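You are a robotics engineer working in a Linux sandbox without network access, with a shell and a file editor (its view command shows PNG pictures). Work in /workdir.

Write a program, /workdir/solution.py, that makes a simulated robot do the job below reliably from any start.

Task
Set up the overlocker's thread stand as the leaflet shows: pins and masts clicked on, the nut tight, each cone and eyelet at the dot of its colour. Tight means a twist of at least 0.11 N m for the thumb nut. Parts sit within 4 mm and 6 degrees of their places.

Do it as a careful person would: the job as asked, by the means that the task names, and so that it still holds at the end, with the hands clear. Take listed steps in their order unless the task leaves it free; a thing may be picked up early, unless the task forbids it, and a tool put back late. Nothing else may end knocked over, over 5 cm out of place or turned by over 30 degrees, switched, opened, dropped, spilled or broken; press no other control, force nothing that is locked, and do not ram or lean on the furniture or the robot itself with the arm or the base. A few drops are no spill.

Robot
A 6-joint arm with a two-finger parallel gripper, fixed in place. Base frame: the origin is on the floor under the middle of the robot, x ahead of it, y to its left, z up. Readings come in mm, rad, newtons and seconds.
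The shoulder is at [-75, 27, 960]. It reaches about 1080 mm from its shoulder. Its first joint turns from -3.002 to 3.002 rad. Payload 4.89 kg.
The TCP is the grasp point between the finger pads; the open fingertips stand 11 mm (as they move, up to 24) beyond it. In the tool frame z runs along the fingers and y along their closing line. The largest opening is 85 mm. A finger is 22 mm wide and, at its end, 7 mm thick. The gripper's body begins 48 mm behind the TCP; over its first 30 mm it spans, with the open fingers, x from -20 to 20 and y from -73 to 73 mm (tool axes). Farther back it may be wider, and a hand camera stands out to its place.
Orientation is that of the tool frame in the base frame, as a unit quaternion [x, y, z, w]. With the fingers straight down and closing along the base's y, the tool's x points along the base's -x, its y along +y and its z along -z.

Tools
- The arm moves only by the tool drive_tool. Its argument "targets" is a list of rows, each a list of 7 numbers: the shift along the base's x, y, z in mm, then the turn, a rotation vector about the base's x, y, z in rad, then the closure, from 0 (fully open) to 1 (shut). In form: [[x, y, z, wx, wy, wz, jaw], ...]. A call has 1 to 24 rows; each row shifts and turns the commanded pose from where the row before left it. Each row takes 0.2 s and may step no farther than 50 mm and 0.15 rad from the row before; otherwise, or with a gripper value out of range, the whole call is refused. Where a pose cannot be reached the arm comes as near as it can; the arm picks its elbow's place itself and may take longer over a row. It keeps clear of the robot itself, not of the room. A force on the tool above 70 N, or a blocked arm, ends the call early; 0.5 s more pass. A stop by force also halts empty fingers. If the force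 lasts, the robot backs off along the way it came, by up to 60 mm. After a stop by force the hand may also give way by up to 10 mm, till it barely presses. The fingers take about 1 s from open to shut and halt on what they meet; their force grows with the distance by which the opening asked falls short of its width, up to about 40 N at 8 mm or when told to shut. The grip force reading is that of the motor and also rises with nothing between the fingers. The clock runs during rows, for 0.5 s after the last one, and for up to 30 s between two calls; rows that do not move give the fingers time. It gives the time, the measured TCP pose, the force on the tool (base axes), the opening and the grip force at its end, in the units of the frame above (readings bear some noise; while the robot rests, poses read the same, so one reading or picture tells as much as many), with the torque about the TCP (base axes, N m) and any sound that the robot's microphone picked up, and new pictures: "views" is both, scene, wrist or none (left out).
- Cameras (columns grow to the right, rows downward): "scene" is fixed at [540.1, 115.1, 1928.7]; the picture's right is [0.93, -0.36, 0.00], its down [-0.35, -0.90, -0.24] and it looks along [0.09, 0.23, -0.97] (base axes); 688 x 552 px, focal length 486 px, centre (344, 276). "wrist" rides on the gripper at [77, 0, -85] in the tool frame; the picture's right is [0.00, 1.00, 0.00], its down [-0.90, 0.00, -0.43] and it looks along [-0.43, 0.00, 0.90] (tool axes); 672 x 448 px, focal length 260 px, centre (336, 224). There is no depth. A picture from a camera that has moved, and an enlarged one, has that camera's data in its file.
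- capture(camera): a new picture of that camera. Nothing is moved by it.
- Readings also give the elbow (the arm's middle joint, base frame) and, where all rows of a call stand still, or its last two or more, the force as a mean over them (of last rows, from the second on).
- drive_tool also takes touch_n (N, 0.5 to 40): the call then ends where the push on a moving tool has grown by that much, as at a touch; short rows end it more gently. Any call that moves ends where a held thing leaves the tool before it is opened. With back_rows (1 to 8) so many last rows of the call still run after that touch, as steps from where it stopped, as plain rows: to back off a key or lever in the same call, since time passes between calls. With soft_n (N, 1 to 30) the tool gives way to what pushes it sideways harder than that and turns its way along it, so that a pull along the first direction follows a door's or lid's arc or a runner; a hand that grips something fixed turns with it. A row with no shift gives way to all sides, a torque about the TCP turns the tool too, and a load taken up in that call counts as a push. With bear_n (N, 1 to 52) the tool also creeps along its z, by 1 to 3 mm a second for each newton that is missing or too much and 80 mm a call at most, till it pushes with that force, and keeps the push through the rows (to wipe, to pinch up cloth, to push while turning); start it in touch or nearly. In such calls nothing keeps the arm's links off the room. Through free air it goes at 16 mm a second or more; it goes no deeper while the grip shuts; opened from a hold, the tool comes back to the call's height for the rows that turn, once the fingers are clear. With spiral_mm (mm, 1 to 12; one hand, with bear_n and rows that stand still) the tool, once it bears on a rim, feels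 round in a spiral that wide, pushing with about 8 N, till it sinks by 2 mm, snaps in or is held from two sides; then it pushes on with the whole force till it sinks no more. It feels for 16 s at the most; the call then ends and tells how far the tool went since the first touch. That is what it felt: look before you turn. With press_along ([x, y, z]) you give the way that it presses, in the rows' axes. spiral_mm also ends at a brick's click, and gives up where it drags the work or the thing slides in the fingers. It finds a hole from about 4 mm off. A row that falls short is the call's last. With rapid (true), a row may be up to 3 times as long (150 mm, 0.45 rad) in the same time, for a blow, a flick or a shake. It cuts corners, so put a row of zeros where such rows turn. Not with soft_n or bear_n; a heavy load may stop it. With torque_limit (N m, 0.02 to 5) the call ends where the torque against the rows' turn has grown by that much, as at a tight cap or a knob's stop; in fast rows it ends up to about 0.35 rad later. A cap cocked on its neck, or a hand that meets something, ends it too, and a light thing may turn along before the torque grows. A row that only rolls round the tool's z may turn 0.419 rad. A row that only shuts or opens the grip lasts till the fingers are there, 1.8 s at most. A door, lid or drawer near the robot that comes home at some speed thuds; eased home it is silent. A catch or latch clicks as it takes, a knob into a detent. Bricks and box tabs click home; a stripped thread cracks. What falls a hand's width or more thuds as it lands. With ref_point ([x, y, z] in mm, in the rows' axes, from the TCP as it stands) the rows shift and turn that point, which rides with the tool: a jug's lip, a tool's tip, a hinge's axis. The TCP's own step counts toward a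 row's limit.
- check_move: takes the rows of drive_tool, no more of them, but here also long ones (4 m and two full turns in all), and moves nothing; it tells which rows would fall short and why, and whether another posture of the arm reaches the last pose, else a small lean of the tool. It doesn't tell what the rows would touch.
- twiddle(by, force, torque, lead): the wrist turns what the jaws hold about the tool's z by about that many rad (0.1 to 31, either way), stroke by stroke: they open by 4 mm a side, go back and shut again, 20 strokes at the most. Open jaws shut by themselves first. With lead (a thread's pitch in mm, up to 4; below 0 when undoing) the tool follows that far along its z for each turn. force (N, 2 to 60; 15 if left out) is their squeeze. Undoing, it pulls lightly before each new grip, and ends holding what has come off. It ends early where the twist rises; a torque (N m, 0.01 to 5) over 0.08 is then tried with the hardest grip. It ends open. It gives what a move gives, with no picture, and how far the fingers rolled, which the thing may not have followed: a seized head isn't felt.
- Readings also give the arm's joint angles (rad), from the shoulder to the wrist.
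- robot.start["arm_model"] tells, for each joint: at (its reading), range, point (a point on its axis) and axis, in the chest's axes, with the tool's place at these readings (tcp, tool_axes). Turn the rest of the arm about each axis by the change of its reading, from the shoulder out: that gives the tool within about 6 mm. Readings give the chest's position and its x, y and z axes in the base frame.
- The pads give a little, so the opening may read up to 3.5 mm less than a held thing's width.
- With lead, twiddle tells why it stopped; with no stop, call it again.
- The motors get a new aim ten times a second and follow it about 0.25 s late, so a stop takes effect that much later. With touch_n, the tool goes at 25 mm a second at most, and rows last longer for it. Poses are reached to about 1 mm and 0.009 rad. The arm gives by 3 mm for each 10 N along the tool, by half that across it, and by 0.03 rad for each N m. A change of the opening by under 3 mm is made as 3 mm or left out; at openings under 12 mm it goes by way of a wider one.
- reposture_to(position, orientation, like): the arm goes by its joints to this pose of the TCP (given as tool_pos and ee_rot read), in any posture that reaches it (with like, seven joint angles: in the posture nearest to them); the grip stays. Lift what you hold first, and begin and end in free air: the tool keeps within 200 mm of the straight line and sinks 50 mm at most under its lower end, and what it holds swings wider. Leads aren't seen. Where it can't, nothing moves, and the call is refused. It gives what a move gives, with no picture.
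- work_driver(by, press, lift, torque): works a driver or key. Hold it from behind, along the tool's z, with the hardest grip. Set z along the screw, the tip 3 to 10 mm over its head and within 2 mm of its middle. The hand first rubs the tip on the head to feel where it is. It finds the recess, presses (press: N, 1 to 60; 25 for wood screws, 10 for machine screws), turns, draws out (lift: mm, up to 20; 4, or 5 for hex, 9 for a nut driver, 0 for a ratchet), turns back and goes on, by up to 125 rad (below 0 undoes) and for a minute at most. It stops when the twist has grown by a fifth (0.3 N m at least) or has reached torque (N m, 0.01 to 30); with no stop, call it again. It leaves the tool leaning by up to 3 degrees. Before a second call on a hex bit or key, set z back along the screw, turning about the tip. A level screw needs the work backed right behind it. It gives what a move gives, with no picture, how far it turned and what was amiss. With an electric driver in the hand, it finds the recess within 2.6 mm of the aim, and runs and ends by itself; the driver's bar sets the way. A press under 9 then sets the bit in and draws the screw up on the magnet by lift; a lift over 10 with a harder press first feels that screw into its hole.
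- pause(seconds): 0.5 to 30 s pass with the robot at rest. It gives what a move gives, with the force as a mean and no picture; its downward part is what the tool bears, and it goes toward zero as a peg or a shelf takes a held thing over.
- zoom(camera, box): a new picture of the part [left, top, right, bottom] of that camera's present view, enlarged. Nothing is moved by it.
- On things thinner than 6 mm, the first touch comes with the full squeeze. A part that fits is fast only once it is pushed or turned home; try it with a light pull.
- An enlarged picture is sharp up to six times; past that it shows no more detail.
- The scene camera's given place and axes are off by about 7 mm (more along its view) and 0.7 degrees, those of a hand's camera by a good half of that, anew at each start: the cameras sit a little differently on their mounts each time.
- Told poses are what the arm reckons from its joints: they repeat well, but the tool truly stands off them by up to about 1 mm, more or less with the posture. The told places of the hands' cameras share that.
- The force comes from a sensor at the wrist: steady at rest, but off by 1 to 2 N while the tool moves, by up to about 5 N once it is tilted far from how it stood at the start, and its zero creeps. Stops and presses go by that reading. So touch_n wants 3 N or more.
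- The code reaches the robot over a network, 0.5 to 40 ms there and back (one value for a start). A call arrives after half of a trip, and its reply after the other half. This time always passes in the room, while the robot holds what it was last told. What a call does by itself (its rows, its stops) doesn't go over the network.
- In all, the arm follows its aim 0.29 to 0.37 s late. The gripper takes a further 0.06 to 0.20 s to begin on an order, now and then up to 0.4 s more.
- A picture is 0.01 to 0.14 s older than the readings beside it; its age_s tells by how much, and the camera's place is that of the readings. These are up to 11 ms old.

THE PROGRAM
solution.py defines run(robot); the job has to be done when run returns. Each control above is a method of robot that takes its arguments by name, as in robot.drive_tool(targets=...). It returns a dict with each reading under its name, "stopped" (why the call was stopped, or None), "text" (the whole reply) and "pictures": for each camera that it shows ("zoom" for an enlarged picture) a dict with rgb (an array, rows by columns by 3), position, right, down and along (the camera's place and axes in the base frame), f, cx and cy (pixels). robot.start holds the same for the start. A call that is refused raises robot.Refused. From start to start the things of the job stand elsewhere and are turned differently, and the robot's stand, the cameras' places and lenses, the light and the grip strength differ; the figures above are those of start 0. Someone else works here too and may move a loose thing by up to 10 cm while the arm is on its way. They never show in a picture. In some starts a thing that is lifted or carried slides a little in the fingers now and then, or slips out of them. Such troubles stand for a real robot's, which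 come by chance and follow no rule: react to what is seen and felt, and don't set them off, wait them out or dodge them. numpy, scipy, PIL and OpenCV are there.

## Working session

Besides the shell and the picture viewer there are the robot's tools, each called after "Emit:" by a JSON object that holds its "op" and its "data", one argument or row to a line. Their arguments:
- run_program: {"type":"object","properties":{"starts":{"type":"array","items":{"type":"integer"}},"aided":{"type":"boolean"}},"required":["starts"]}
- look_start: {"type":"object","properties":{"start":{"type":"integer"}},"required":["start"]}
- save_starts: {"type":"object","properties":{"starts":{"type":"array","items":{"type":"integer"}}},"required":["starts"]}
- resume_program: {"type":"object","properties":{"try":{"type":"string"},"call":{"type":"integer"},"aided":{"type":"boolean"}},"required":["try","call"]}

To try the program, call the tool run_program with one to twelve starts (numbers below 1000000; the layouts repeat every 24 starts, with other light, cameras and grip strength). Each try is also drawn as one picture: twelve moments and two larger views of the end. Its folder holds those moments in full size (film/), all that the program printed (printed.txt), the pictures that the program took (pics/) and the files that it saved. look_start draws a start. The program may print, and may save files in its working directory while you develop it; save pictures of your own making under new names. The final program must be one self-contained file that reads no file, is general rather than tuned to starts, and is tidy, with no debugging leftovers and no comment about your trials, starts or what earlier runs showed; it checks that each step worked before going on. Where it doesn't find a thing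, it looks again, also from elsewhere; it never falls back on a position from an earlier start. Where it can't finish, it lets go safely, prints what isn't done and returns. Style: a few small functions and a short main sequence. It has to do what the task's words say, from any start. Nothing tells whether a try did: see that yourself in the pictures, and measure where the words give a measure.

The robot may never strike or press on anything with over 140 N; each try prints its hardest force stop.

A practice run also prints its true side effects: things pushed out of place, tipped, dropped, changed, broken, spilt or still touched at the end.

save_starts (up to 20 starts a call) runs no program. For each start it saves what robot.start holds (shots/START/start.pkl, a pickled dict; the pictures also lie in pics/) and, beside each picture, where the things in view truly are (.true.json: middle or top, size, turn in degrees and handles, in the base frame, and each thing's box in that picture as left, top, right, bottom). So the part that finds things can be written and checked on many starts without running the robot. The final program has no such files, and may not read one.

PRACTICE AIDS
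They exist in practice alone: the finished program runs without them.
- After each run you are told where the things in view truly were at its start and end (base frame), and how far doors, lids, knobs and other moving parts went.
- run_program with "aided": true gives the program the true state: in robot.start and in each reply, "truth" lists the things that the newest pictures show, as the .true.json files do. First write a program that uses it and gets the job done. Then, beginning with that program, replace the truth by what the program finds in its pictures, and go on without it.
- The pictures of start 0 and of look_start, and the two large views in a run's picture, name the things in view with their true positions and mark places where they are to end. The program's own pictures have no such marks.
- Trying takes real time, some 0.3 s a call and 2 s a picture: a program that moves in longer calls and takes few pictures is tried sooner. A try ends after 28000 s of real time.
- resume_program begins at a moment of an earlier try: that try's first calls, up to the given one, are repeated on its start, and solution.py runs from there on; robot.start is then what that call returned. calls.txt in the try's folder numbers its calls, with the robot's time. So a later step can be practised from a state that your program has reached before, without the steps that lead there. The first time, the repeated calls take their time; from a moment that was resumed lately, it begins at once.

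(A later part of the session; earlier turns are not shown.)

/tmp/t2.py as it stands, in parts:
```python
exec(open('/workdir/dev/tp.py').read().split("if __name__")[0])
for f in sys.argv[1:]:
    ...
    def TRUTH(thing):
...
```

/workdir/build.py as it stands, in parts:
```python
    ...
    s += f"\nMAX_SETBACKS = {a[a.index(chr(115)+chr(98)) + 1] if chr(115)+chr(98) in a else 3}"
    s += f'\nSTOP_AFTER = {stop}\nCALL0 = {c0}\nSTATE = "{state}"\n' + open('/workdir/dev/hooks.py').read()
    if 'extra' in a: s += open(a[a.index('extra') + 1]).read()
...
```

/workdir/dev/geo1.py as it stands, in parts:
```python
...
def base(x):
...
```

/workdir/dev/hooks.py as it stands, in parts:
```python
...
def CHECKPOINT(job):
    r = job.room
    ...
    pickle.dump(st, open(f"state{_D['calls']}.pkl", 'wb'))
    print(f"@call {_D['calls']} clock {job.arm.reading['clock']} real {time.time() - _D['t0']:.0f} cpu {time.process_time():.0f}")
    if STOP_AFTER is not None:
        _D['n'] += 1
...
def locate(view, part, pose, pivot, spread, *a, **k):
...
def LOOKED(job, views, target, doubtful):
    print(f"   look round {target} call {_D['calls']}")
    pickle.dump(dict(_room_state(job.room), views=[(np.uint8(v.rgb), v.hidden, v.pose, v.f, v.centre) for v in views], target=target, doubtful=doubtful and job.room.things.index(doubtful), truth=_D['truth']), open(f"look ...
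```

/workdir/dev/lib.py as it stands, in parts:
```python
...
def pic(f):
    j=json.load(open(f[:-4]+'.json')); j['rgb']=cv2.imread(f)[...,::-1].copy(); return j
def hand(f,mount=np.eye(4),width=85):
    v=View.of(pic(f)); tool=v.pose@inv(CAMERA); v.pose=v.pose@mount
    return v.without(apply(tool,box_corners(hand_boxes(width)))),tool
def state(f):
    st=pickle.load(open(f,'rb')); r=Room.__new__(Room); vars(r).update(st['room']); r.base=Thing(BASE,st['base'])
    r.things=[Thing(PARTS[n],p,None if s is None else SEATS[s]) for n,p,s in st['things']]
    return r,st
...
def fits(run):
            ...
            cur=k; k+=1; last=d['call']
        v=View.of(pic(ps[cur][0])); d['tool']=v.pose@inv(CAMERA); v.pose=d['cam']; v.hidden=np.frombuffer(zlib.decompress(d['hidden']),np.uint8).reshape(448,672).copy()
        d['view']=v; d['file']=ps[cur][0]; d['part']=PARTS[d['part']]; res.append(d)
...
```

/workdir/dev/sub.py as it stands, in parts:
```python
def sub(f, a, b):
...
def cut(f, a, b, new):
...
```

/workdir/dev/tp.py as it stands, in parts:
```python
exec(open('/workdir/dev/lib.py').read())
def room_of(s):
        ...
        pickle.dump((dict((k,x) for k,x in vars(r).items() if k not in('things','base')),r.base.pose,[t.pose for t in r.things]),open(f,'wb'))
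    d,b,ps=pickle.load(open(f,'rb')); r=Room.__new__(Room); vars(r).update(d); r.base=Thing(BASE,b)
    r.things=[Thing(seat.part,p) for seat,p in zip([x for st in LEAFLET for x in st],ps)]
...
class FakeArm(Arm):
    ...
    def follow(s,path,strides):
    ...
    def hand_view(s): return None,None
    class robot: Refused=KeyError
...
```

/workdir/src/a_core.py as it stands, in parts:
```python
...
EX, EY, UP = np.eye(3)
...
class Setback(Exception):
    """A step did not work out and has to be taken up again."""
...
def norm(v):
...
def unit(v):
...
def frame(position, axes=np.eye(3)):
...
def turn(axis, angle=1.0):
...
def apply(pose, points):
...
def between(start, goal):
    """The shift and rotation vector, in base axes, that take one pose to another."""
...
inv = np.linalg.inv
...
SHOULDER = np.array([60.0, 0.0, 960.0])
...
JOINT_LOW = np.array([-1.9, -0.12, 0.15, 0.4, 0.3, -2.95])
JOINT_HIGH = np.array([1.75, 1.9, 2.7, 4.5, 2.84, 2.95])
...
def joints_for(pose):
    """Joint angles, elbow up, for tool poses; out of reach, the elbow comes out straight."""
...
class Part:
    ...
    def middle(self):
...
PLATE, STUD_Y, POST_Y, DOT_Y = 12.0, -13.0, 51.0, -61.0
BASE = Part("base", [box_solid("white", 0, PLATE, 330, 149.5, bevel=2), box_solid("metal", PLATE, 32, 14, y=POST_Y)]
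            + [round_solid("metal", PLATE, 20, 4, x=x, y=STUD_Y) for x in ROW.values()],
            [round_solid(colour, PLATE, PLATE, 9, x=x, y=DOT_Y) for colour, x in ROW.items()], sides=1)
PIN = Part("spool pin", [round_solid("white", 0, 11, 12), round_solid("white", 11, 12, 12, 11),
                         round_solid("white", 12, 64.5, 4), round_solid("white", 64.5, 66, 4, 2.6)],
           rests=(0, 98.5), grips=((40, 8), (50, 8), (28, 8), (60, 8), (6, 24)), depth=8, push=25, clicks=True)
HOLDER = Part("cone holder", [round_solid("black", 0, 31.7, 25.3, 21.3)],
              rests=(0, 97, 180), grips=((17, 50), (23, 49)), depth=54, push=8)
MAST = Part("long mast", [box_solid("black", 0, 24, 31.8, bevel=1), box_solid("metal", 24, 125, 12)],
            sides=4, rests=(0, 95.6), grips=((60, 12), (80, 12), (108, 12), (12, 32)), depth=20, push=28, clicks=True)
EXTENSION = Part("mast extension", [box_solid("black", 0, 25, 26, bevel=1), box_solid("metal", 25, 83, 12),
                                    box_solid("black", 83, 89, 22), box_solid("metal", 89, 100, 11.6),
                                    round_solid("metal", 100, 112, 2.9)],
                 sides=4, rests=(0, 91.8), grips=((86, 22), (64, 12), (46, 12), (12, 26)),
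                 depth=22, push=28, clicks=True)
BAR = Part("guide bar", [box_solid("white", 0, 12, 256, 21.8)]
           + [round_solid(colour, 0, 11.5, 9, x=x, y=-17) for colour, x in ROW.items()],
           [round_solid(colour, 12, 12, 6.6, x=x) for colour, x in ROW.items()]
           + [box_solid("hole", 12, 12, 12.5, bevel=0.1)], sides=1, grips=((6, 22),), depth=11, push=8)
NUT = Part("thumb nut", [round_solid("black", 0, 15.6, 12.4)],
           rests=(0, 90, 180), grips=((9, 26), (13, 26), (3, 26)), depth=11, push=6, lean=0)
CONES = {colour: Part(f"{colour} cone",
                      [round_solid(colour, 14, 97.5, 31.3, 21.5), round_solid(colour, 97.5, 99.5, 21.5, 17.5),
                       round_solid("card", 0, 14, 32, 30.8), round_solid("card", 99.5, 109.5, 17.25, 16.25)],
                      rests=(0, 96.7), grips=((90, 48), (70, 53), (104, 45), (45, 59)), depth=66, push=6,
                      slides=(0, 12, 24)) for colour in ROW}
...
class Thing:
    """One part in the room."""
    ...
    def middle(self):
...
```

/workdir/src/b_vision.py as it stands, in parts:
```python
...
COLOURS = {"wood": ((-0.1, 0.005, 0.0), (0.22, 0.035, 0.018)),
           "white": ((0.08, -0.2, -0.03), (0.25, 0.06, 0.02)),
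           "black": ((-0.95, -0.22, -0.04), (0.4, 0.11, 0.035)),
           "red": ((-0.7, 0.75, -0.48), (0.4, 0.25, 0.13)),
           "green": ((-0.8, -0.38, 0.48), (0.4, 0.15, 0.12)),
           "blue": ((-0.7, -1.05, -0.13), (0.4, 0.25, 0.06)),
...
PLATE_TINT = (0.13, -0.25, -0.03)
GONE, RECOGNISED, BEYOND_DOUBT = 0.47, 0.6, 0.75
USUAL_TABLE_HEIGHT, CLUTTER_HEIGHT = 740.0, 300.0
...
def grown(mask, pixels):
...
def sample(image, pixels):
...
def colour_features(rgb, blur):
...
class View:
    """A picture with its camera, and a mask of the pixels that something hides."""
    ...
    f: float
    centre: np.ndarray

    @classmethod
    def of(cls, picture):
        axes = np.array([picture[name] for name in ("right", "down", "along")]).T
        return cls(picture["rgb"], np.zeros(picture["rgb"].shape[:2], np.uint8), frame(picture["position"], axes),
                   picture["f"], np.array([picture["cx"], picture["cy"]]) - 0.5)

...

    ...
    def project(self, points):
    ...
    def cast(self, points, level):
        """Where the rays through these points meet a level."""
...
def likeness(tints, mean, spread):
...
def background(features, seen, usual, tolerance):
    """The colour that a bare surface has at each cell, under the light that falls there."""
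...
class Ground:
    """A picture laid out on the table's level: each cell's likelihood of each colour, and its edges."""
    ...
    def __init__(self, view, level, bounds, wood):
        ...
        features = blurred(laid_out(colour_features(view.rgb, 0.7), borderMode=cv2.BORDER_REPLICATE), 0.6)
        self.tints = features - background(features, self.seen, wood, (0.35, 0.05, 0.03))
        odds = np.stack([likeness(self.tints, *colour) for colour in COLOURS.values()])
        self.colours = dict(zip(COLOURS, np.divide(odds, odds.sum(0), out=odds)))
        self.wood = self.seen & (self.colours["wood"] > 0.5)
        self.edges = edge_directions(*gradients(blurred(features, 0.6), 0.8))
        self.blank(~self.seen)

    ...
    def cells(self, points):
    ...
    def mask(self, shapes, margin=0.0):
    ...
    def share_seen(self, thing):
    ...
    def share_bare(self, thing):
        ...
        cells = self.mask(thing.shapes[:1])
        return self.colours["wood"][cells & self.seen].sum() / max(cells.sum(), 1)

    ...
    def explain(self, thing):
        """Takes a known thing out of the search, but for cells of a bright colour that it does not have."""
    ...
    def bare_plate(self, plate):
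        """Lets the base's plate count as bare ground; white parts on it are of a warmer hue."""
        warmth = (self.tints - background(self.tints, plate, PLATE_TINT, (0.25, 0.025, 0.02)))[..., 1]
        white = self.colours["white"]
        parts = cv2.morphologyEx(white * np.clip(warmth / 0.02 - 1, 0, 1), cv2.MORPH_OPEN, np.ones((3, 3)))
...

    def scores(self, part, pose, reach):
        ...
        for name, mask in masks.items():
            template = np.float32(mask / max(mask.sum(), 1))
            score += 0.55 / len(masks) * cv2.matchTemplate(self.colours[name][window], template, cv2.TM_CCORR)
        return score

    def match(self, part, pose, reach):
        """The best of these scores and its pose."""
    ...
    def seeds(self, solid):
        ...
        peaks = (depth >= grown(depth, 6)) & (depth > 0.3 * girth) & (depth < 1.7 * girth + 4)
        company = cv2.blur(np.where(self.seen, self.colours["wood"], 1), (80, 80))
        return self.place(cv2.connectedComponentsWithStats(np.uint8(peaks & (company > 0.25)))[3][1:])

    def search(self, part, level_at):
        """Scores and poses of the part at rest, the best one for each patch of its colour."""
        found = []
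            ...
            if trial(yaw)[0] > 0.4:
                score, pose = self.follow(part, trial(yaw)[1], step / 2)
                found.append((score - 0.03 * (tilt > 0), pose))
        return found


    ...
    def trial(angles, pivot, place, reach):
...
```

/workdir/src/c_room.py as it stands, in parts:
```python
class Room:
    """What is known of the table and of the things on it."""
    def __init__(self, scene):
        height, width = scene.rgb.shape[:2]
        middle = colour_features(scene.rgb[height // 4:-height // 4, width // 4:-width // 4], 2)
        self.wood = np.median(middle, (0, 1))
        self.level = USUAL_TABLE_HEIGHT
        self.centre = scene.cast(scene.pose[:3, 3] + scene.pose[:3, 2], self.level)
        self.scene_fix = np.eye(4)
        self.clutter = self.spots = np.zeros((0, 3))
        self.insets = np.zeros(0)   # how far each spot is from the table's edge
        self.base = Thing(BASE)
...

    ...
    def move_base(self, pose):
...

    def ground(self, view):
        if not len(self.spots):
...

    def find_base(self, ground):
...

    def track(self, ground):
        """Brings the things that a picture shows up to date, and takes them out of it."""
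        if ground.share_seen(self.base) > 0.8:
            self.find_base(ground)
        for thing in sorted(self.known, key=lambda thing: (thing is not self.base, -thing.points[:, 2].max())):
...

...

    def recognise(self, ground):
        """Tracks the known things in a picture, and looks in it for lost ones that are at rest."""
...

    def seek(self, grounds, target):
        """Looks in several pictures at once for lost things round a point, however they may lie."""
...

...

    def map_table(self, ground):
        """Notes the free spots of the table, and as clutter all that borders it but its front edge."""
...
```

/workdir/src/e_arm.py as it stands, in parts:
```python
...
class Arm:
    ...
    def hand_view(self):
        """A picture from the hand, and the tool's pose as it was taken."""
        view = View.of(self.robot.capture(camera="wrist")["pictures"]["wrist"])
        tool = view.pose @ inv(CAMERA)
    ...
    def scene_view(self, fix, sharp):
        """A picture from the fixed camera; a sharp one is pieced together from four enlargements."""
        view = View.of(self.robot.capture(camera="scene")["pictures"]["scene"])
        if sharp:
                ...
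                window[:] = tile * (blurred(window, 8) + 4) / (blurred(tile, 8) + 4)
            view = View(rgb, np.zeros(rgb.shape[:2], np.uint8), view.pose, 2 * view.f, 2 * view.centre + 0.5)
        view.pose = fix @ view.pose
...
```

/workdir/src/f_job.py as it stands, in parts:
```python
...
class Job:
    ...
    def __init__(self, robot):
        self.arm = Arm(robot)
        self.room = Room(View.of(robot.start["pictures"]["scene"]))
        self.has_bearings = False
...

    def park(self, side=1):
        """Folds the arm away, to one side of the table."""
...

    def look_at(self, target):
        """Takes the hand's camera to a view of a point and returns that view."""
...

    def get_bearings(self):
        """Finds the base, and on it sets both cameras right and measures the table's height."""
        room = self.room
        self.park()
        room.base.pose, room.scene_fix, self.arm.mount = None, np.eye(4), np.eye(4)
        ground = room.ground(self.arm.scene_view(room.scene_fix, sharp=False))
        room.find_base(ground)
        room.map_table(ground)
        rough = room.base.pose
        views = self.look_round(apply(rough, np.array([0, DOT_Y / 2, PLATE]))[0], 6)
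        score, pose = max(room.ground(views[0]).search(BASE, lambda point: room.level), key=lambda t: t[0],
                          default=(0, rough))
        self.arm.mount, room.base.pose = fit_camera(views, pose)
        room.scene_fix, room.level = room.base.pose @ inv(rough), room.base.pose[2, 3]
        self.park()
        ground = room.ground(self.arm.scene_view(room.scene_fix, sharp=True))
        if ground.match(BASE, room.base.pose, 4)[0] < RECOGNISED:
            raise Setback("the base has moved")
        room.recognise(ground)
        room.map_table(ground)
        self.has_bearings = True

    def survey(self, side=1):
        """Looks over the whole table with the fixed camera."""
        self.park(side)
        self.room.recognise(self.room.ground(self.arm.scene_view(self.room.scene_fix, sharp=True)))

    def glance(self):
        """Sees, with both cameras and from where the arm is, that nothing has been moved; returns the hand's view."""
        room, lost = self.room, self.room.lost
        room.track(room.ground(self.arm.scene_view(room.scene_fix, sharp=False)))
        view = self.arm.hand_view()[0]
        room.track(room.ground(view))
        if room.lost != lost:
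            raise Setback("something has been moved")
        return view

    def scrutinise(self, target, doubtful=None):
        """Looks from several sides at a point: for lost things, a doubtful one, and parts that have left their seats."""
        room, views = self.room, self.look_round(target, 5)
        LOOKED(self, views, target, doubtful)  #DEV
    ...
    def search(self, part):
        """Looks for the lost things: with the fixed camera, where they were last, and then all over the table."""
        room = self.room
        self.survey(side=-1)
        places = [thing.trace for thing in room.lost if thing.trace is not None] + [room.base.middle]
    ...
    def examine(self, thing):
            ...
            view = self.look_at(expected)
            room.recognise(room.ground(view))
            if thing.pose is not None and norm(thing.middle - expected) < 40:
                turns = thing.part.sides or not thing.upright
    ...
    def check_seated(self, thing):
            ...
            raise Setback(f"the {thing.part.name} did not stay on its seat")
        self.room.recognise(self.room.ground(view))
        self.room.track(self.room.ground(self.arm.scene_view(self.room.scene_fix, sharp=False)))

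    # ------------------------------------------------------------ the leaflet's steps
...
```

```bash
cd /workdir && cat > /tmp/e11.py <<'EOF'
exec(open('/workdir/dev/sub.py').read())
# views know their camera
sub('b','''    centre: np.ndarray

    @classmethod
    def of(cls, picture):
''','''    centre: np.ndarray
    camera: str = "wrist"

    @classmethod
    def of(cls, reading, camera):
        picture = reading["pictures"][camera]
''')
sub('b','''picture["cy"]]) - 0.5)''','''picture["cy"]]) - 0.5, camera)''')
sub('e','''View.of(self.robot.capture(camera="wrist")["pictures"]["wrist"])''','''View.of(self.robot.capture(camera="wrist"), "wrist")''')
sub('e','''View.of(self.robot.capture(camera="scene")["pictures"]["scene"])''','''View.of(self.robot.capture(camera="scene"), "scene")''')
sub('e','''2 * view.f, 2 * view.centre + 0.5)''','''2 * view.f, 2 * view.centre + 0.5, "scene")''')
sub('f','''Room(View.of(robot.start["pictures"]["scene"]))''','''Room(View.of(robot.start, "scene"))''')
# lean grounds
sub('b','''        self.tints = features - background(features, self.seen, wood, (0.35, 0.05, 0.03))
        odds = np.stack([likeness(self.tints, *colour) for colour in COLOURS.values()])
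        self.colours = dict(zip(COLOURS, np.divide(odds, odds.sum(0), out=odds)))
''','''        tints = features - background(features, self.seen, wood, (0.35, 0.05, 0.03))
        odds = np.stack([likeness(tints, *colour) for colour in COLOURS.values()])
        odds /= odds.sum(0)
        self.colours, self.tints = dict(zip(COLOURS, np.float16(odds))), np.float16(tints)
''')
sub('b','''        warmth = (self.tints - background(self.tints, plate, PLATE_TINT, (0.25, 0.025, 0.02)))[..., 1]
''','''        tints = np.float32(self.tints)
        warmth = (tints - background(tints, plate, PLATE_TINT, (0.25, 0.025, 0.02)))[..., 1]
''')
sub('b','''        return self.colours["wood"][cells & self.seen].sum() / max(cells.sum(), 1)''','''        return (self.colours["wood"][cells & self.seen] > 0.5).sum() / max(cells.sum(), 1)''')
sub('b','''            template = np.float32(mask / max(mask.sum(), 1))
            score += 0.55 / len(masks) * cv2.matchTemplate(self.colours[name][window], template, cv2.TM_CCORR)
''','''            patch, template = np.float32(self.colours[name][window]), np.float32(mask / max(mask.sum(), 1))
            score += 0.55 / len(masks) * cv2.matchTemplate(patch, template, cv2.TM_CCORR)
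''')
sub('b','''cv2.blur(np.where(self.seen, self.colours["wood"], 1), (80, 80))''','''cv2.blur(np.float32(np.where(self.seen, self.colours["wood"], 1)), (80, 80))''')
# the room
cut('c','''        height, width = scene.rgb.shape[:2]''','''        self.clutter = self.spots''','''        self.level = USUAL_TABLE_HEIGHT
        self.centre = scene.cast(scene.pose[:3, 3] + scene.pose[:3, 2], self.level)
        self.wood = {}              # the table's colour to each camera
        self.scene_fix = None       # from the fixed camera's told pose to its true one; None if it is of no use
''')
cut('c','''    def ground(self, view):''','''    def track(self''','''    def note_wood(self, views):
        """Takes the table's colour from what one camera's views show round its middle."""
        span = np.arange(-250, 251, 10)
        places, samples = self.centre + np.stack(np.meshgrid(span, span, [0]), -1)[:, :, 0], []
        for view in views:
            pixels = view.project(places)
            samples.append(sample(colour_features(view.rgb, 2), pixels)[view.shows(pixels)])
        self.wood[views[0].camera] = np.median(np.concatenate(samples), 0)

    def ground(self, view):
        bounds = self.centre - 1000, self.centre + 1000
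        if len(self.spots):
            bounds = self.spots.min(0) - 350, self.spots.max(0) + 350
        return Ground(view, self.level, bounds, self.wood[view.camera])

    def base_in(self, grounds):
        """The base's pose as the best of some pictures shows it, or None."""
        found = [(score, pose, ground) for ground in grounds for score, pose in ground.search(BASE, lambda _: self.level)]
        score, pose, ground = max(found, key=lambda t: t[0], default=(0, None, None))
        print(f"   base in {np.sort([t[0] for t in found])[::-1][:6]}")  #DEV
        return locate(ground.view, BASE, pose, pose, [4, 4, 0, 0, 0, 0.03])[0] if score > RECOGNISED else None

    def track_base(self, ground):
        """Keeps the base's pose where the picture bears it out, else looks for it anew."""
        score, pose = ground.follow(BASE, self.base.pose, 3)
        if score < RECOGNISED - 0.1 or norm(apply(pose, BASE.points) - self.base.points).max() > 7:
            pose = self.base_in([ground])
            if pose is not None:
                self.move_base(pose)

''')
sub('c','self.find_base(ground)','self.track_base(ground)')
cut('c','''    def recognise(self, ground):''','''    def seek(self''','''    def recognise(self, grounds):
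        """Tracks the known things in some pictures, and looks in them for lost ones that are at rest."""
        for ground in grounds:
            self.track(ground)
        for kinds, ground in product((CONES.values(), [BAR, HOLDER], [MAST, EXTENSION, NUT], [PIN]), grounds):
            found = [Thing(part, pose) for part in kinds if any(thing.part is part for thing in self.lost)
                     for pose in ground.search(part, self.level_at)]
            for guess in sorted(found, key=lambda guess: -verdict(grounds, guess) - guess.part.radius / 400):
                thing = next((thing for thing in self.lost if thing.part is guess.part), None)
                if thing and verdict(grounds, guess) > RECOGNISED:
                    thing.pose = guess.pose
                    print(f"   found {thing.part.name} {verdict(grounds, guess):.2f} {thing.middle} {thing.slant:.0f} {TRUTH(thing)}")  #DEV
                    for other in grounds:
                        other.explain(thing)

''')
sub('b','''        """Scores and poses of the part at rest, the best one for each patch of its colour."""''','''        """Poses of the part at rest, the best one for each patch of its colour."""''')
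sub('b','''                score, pose = self.follow(part, trial(yaw)[1], step / 2)
                found.append((score - 0.03 * (tilt > 0), pose))
        return found
''','''                found.append(self.follow(part, trial(yaw)[1], step / 2)[1])
        return found


def verdict(grounds, thing):
    """How well those pictures that show a thing best bear it out; standing is the likelier."""
    shares = np.array([ground.share_seen(thing) for ground in grounds])
    scores = [ground.match(thing.part, thing.pose, 5)[0]
              for ground, share in zip(grounds, shares) if share > max(shares.max() - 0.15, 0.6)]
    return np.mean(sorted(scores)[-2:] or 0) - 0.03 * (not thing.upright)
''')
sub('c','''        found = [(score, pose, ground) for ground in grounds for score, pose in ground.search(BASE, lambda _: self.level)]
''','''        found = [(ground.match(BASE, pose, 2)[0], pose, ground)
                 for ground in grounds for pose in ground.search(BASE, lambda point: self.level)]
''')
cut('c','''    def map_table(self, ground):''',None,'''    def map_table(self, grounds):
        """Notes the free spots of the table, and as clutter all that borders it but its front edge."""
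        cell, corner = 3.0, self.centre - [1000, 1000, 0]
        corner[2] = self.level
        places = corner + cell * np.dstack([*np.indices((666, 666))[::-1], np.zeros((666, 666))])
        bare, under = np.zeros((2, 666, 666), np.uint8)
        for ground in grounds:
            bare |= sample(np.uint8(ground.wood), ground.cells(places))
        for thing in self.known:
            fill(under, (thing.points - corner)[:, :2] / cell)
        bare = cv2.morphologyEx(bare | grown(under, 12 / cell), cv2.MORPH_OPEN, np.ones((5, 5)))
        border = max(cv2.findContours(bare, cv2.RETR_EXTERNAL, cv2.CHAIN_APPROX_NONE)[0], key=cv2.contourArea)
        top, hull = np.zeros((2, 666, 666), np.uint8)
        cv2.fillPoly(top, [border], 1)
        fill(hull, border[:, 0])
        rim = places[border[::4, 0, 1], border[::4, 0, 0]]
        inward = rim + 45 * unit((SHOULDER - rim) * [1, 1, 0])
        rim = rim[sample(hull, (inward - corner)[None, :, :2] / cell)[0] > 0]
        self.clutter = (rim[:, None] + np.arange(10, CLUTTER_HEIGHT, 25)[:, None] * UP).reshape(-1, 3)
        insets = cv2.distanceTransform(top, cv2.DIST_L2, 5)[::7, ::7] * cell
        self.spots, self.insets = places[::7, ::7][insets > 75], insets[insets > 75]


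''')
# the job
cut('f','''    def park(self, side=1):''','''    def look_at(self''','''    def park(self):
        """Folds the arm away, to one side of the table."""
        swivel = min(self.room.heading + 0.9, JOINT_HIGH[0])
        self.travel_to_joints(np.array([swivel, -0.08, 2.03, 1.95, np.pi / 2, 0]))

    def overviews(self):
        """Views from the hand as it swings high over the table, looking first to the left and then to the right."""
        room, views = self.room, []
        for side, swing in product((1, -1), (0.5, 0.05, -0.35)):
            over = frame([580, 0, room.level + 400 - SHOULDER[2]]) @ turn(UP, side * np.pi / 2) @ turn(EY, np.pi)
            joints = joints_for(frame(SHOULDER) @ turn(UP, room.heading + side * swing) @ over)
            self.travel_to_joints(np.clip(joints, JOINT_LOW, JOINT_HIGH))
            views.append(self.arm.hand_view()[0])
        return views

''')
sub('c','''        self.wood = {} ''','''        self.heading = np.arctan2(*(self.centre - SHOULDER)[1::-1])
        self.wood = {} ''')
cut('f','''    def get_bearings(self):''','''    def glance(self''','''    def get_bearings(self):
        """Finds the base, sets the cameras right on it and measures the table's height; then finds the parts."""
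        room, arm = self.room, self.arm
        arm.mount = np.eye(4)
        self.park()
        overviews = self.overviews()
        room.note_wood(overviews)
        grounds = [room.ground(view) for view in overviews]
        room.base.pose = room.base_in(grounds)
        if room.base.pose is None:
            raise Setback("the base is not in sight")
        room.map_table(grounds)
        grounds.clear()
        views = self.look_round(apply(room.base.pose, np.array([0, DOT_Y / 2, PLATE]))[0], 6)
        room.track_base(room.ground(views[0]))
        arm.mount, room.base.pose = fit_camera(views, room.base.pose)
        room.level = room.base.pose[2, 3]
        views = self.set_scene_right() + [replace(view, pose=view.pose @ arm.mount) for view in overviews]
        LOOKED(self, views, room.centre, None)  #DEV
        grounds = [room.ground(view) for view in views]
        room.recognise(grounds)
        room.map_table(grounds)
        self.has_bearings = True

    def set_scene_right(self):
        """Sets the fixed camera right on the base, if it looks down steeply enough; returns its view, if so."""
        room = self.room
        room.scene_fix = None
        if View.of(self.arm.robot.start, "scene").pose[2, 2] > -0.8:
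            return []
        self.park()
        view = self.arm.scene_view(np.eye(4), sharp=True)
        room.note_wood([view])
        seen = room.base_in([room.ground(view)])
        if seen is None or norm(between(seen, room.base.pose)) > 70:
            return []
        room.scene_fix = room.base.pose @ inv(seen)
        return [replace(view, pose=room.scene_fix @ view.pose)]

    def survey(self, by_hand=False):
        """Looks over the whole table, with the fixed camera or with the hand's."""
        room = self.room
        if by_hand or room.scene_fix is None:
            views = self.overviews()
        else:
            self.park()
            views = [self.arm.scene_view(room.scene_fix, sharp=True)]
        room.recognise([room.ground(view) for view in views])

''')
cut('f','''    def glance(self''','''    def scrutinise(self''','''    def glance(self):
        """Sees, from where the arm is, that nothing has been moved; returns the hand's view."""
        room, lost = self.room, self.room.lost
        if room.scene_fix is not None:
            room.track(room.ground(self.arm.scene_view(room.scene_fix, sharp=False)))
        view = self.arm.hand_view()[0]
        room.track(room.ground(view))
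        if room.lost != lost:
            raise Setback("something has been moved")
        return view

''')
sub('f','''        """Looks for the lost things: with the fixed camera, where they were last, and then all over the table."""''','''        """Looks for the lost things: from high up, where they were last, and then all over the table."""''')
sub('f','self.survey(side=-1)','self.survey(by_hand=True)')
sub('f','''            room.recognise(room.ground(view))
            if thing.pose''','''            room.recognise([room.ground(view)])
            if thing.pose''')
sub('f','''        self.room.recognise(self.room.ground(view))
        self.room.track(self.room.ground(self.arm.scene_view(self.room.scene_fix, sharp=False)))
''','''        self.room.recognise([self.room.ground(view)])
''')
EOF
python3 /tmp/e11.py && python3 - <<'EOF'
import re
p='/workdir/dev/lib.py'; s=open(p).read()
s=s.replace("def hand(f,","def viewof(f): c='wrist' if 'wrist' in f else 'scene'; return View.of(dict(pictures={c:pic(f)}),c)\ndef hand(f,").replace("View.of(pic(f))","viewof(f)").replace("View.of(pic(ps[cur][0]))","viewof(ps[cur][0])")
s=s.replace("r.base=Thing(BASE,st['base'])","r.base=Thing(BASE,st['base'])\n    if not isinstance(r.wood,dict): r.wood=dict(wrist=r.wood,scene=r.wood); r.heading=np.arctan2(*(r.centre-SHOULDER)[1::-1])")
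open(p,'w').write(s)
p='/workdir/dev/hooks.py'; s=open(p).read()
s=s.replace("v.pose, v.f, v.centre) for","v.pose, v.f, v.centre, v.camera) for").replace("np.uint8(v.rgb)","np.uint8(np.clip(v.rgb, 0, 255))")
s=s.replace("cpu {time.process_time():.0f}\")\n_locate","cpu {time.process_time():.0f} mem {__import__('resource').getrusage(0).ru_maxrss // 1000}\")\n_locate")
open(p,'w').write(s)
p='/workdir/dev/tp.py'; s=open(p).read()
s=s.replace("vars(r).update(d);","vars(r).update(d); r.heading=np.arctan2(*(r.centre-SHOULDER)[1::-1]);")
open(p,'w').write(s)
EOF
python3 /tmp/t2.py runs/027_start31/look98.pkl | tail -5 | cut -c1-150; python3 build.py dev stop 1; grep -n "check_seated" -A10 src/f_job.py | tail -14
```

```text
   settled [ 554.75 -322.87  762.18] slant 99 astray True seat False | true spool pin [-0.75 -1.13 -4.18] yaw 27.0 tilt 103
runs/027_start31/look98.pkl 20.484962463378906
spool pin [-40.32 -64.12  20.62   1.  ] [ 82.74  81.5  180.  ]
plan (np.float64(294.054750214593), 8, array([ 0.45, -0.52, -0.73])) 1.9662158489227295
drag [-38.5  -63.57  24.37   1.  ] [ 0. -0. -1.] [  9.54 -43.98   0.  ] 0.03560304641723633
2130 lines
381-            return "snap" in arm.sounds if part.clicks else arm.pose[2, 3] < home[2, 3] + 2.5
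382-
--
433:    def check_seated(self, thing):
434-        """Sees that a part has stayed on its seat; if not, it counts as lost."""
435-        view = self.look_at(thing.middle)
436-        self.measure_base(view)
437-        if not self.shows(view, thing, 0.5):
438-            self.scrutinise(thing.middle)
439-        if not thing.seat:
440-            raise Setback(f"the {thing.part.name} did not stay on its seat")
441-        self.room.recognise([self.room.ground(view)])
442-
443-    # ------------------------------------------------------------ the leaflet's steps
```

```bash
cd /workdir && wc -l src/*.py && ls runs | tail -5 && cat build.py && cat dev/hooks.py
```

```text
   322 src/a_core.py
   431 src/b_vision.py
   197 src/c_room.py
   384 src/d_plan.py
   122 src/e_arm.py
   600 src/f_job.py
  2056 total
028_start54
028_start55
028_start56
028_start58
028_start59
"""build.py final | dev [stop N] [resume TRY CALL] [extra FILE]"""
import sys, glob, base64, zlib, re
a = sys.argv[1:]
s = ''.join(open(f).read() for f in sorted(glob.glob('/workdir/src/*.py')))
if a[0] == 'final':
    s = ''.join(l for l in s.splitlines(True) if '#DEV' not in l).replace('RESTORE(job) or ', '')
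else:
    stop = a[a.index('stop') + 1] if 'stop' in a else None
    state, c0 = '', 0
    if 'resume' in a:
        t, c0 = a[a.index('resume') + 1:][:2]
        state = base64.b64encode(zlib.compress(open(f'/workdir/runs/{t}/state{c0}.pkl', 'rb').read())).decode()
    s += f"\nMAX_SETBACKS = {a[a.index(chr(115)+chr(98)) + 1] if chr(115)+chr(98) in a else 3}"
    s += f'\nSTOP_AFTER = {stop}\nCALL0 = {c0}\nSTATE = "{state}"\n' + open('/workdir/dev/hooks.py').read()
    if 'extra' in a: s += open(a[a.index('extra') + 1]).read()
open('/workdir/solution.py', 'w').write(s)
compile(s, 'solution.py', 'exec'); print(len(s.splitlines()), 'lines')


# ---- development hooks
import pickle, base64, time, traceback, zlib
np.set_printoptions(precision=2, suppress=True, linewidth=220)
_D = dict(calls=0, truth=[], t0=time.time(), n=0)
_PARTS = {p.name: p for p in [BASE, PIN, HOLDER, MAST, EXTENSION, BAR, NUT, *CONES.values()]}
_SEATS = [s for step in LEAFLET for s in step]
def TRUTH(thing):
    if not _D['truth']: return ''
    t = min(_D['truth'], key=lambda t: norm(np.array(t['centre']) - thing.middle))
    return f"| true {t['name']} {np.array(t['centre']) - thing.middle} yaw {t['yaw']} tilt {t.get('tilt')} z {t.get('foot_top_z')}"
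def CHECKPOINT(job):
    r = job.room
    st = dict(room={k: v for k, v in vars(r).items() if k not in ('things', 'base')}, base=r.base.pose, mount=job.arm.mount, opening=job.arm.opening,
              things=[(t.part.name, t.pose, _SEATS.index(t.seat) if t.seat else None) for t in r.things], reading={k: v for k, v in job.arm.reading.items() if k != 'pictures'})
    pickle.dump(st, open(f"state{_D['calls']}.pkl", 'wb'))
    print(f"@call {_D['calls']} clock {job.arm.reading['clock']} real {time.time() - _D['t0']:.0f} cpu {time.process_time():.0f}")
    if STOP_AFTER is not None:
        _D['n'] += 1
        if _D['n'] > STOP_AFTER: raise SystemExit
def RESTORE(job):
    if not STATE: return False
    st = pickle.loads(zlib.decompress(base64.b64decode(STATE))); r = job.room
    vars(r).update(st['room']); r.base.pose = st['base']; job.arm.mount = st['mount']; job.arm.opening = st['opening']; job.arm.reading = st['reading']
    for t, (n, p, s) in zip(r.things, st['things']): t.pose, t.seat = p, None if s is None else _SEATS[s]
    _D['calls'] = CALL0
    return True
class _Spy:
    def __init__(s, robot):
        s.robot, s.Refused, s.start = robot, robot.Refused, robot.start
        if STATE: s.start = dict(s.start, pictures=dict(scene=dict(rgb=np.full((40, 40, 3), 99, np.uint8), position=[0, 0, 2000], right=[1, 0, 0], down=[0, -1, 0], along=[0, 0, -1], f=1, cx=1, cy=1)))
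    def __getattr__(s, name):
        def call(**kw):
            r = getattr(s.robot, name)(**kw); _D['calls'] += 1; _D['last'] = r.get('text')
            if r.get('pictures') and 'truth' in r: _D['truth'] = r['truth']
            if r.get('stopped') and 'touch_n' not in kw and 'bear_n' not in kw or r.get('heard') not in (None, 'snap'): print('   !', _D['calls'], name, r['stopped'], r.get('heard'))
            return r
        return call
_run = run
def run(robot):
    try: _run(_Spy(robot))
    except SystemExit: pass
    except Exception: print(traceback.format_exc()[-700:], _D.get('last'))
    print(f"end calls {_D['calls']} real {time.time() - _D['t0']:.0f} cpu {time.process_time():.0f} mem {__import__('resource').getrusage(0).ru_maxrss // 1000}")
_locate = locate
def locate(view, part, pose, pivot, spread, *a, **k):
    out = _locate(view, part, pose, pivot, spread, *a, **k)
    with open('fits.pkl', 'ab') as f:
        pickle.dump(dict(call=_D['calls'], cam=view.pose, hidden=zlib.compress(view.hidden.tobytes(), 1), part=part.name, pose=pose, pivot=pivot, spread=spread, out=out, truth=_D['truth']), f)
    return out
_restore = RESTORE
def RESTORE(job):
    ok = _restore(job)
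    if ok: job.room.move_base(job.room.base.pose)
    return ok
def SETBACK(job):
    _D['s'] = _D.get('s', 0) + 1
    print('   last:', str(_D.get('last'))[:300].replace('\n', ' | '))
    if _D['s'] > MAX_SETBACKS: raise SystemExit
_restore2 = RESTORE
def RESTORE(job):
    ok = _restore2(job); job.has_bearings = ok
    return ok
def _room_state(r):
    return dict(room={k: v for k, v in vars(r).items() if k not in ('things', 'base')}, base=r.base.pose, things=[(t.part.name, t.pose, _SEATS.index(t.seat) if t.seat else None) for t in r.things])
def LOOKED(job, views, target, doubtful):
    print(f"   look round {target} call {_D['calls']}")
    pickle.dump(dict(_room_state(job.room), views=[(np.uint8(np.clip(v.rgb, 0, 255)), v.hidden, v.pose, v.f, v.centre, v.camera) for v in views], target=target, doubtful=doubtful and job.room.things.index(doubtful), truth=_D['truth']), open(f"look{_D['calls']}.pkl", 'wb'))
```

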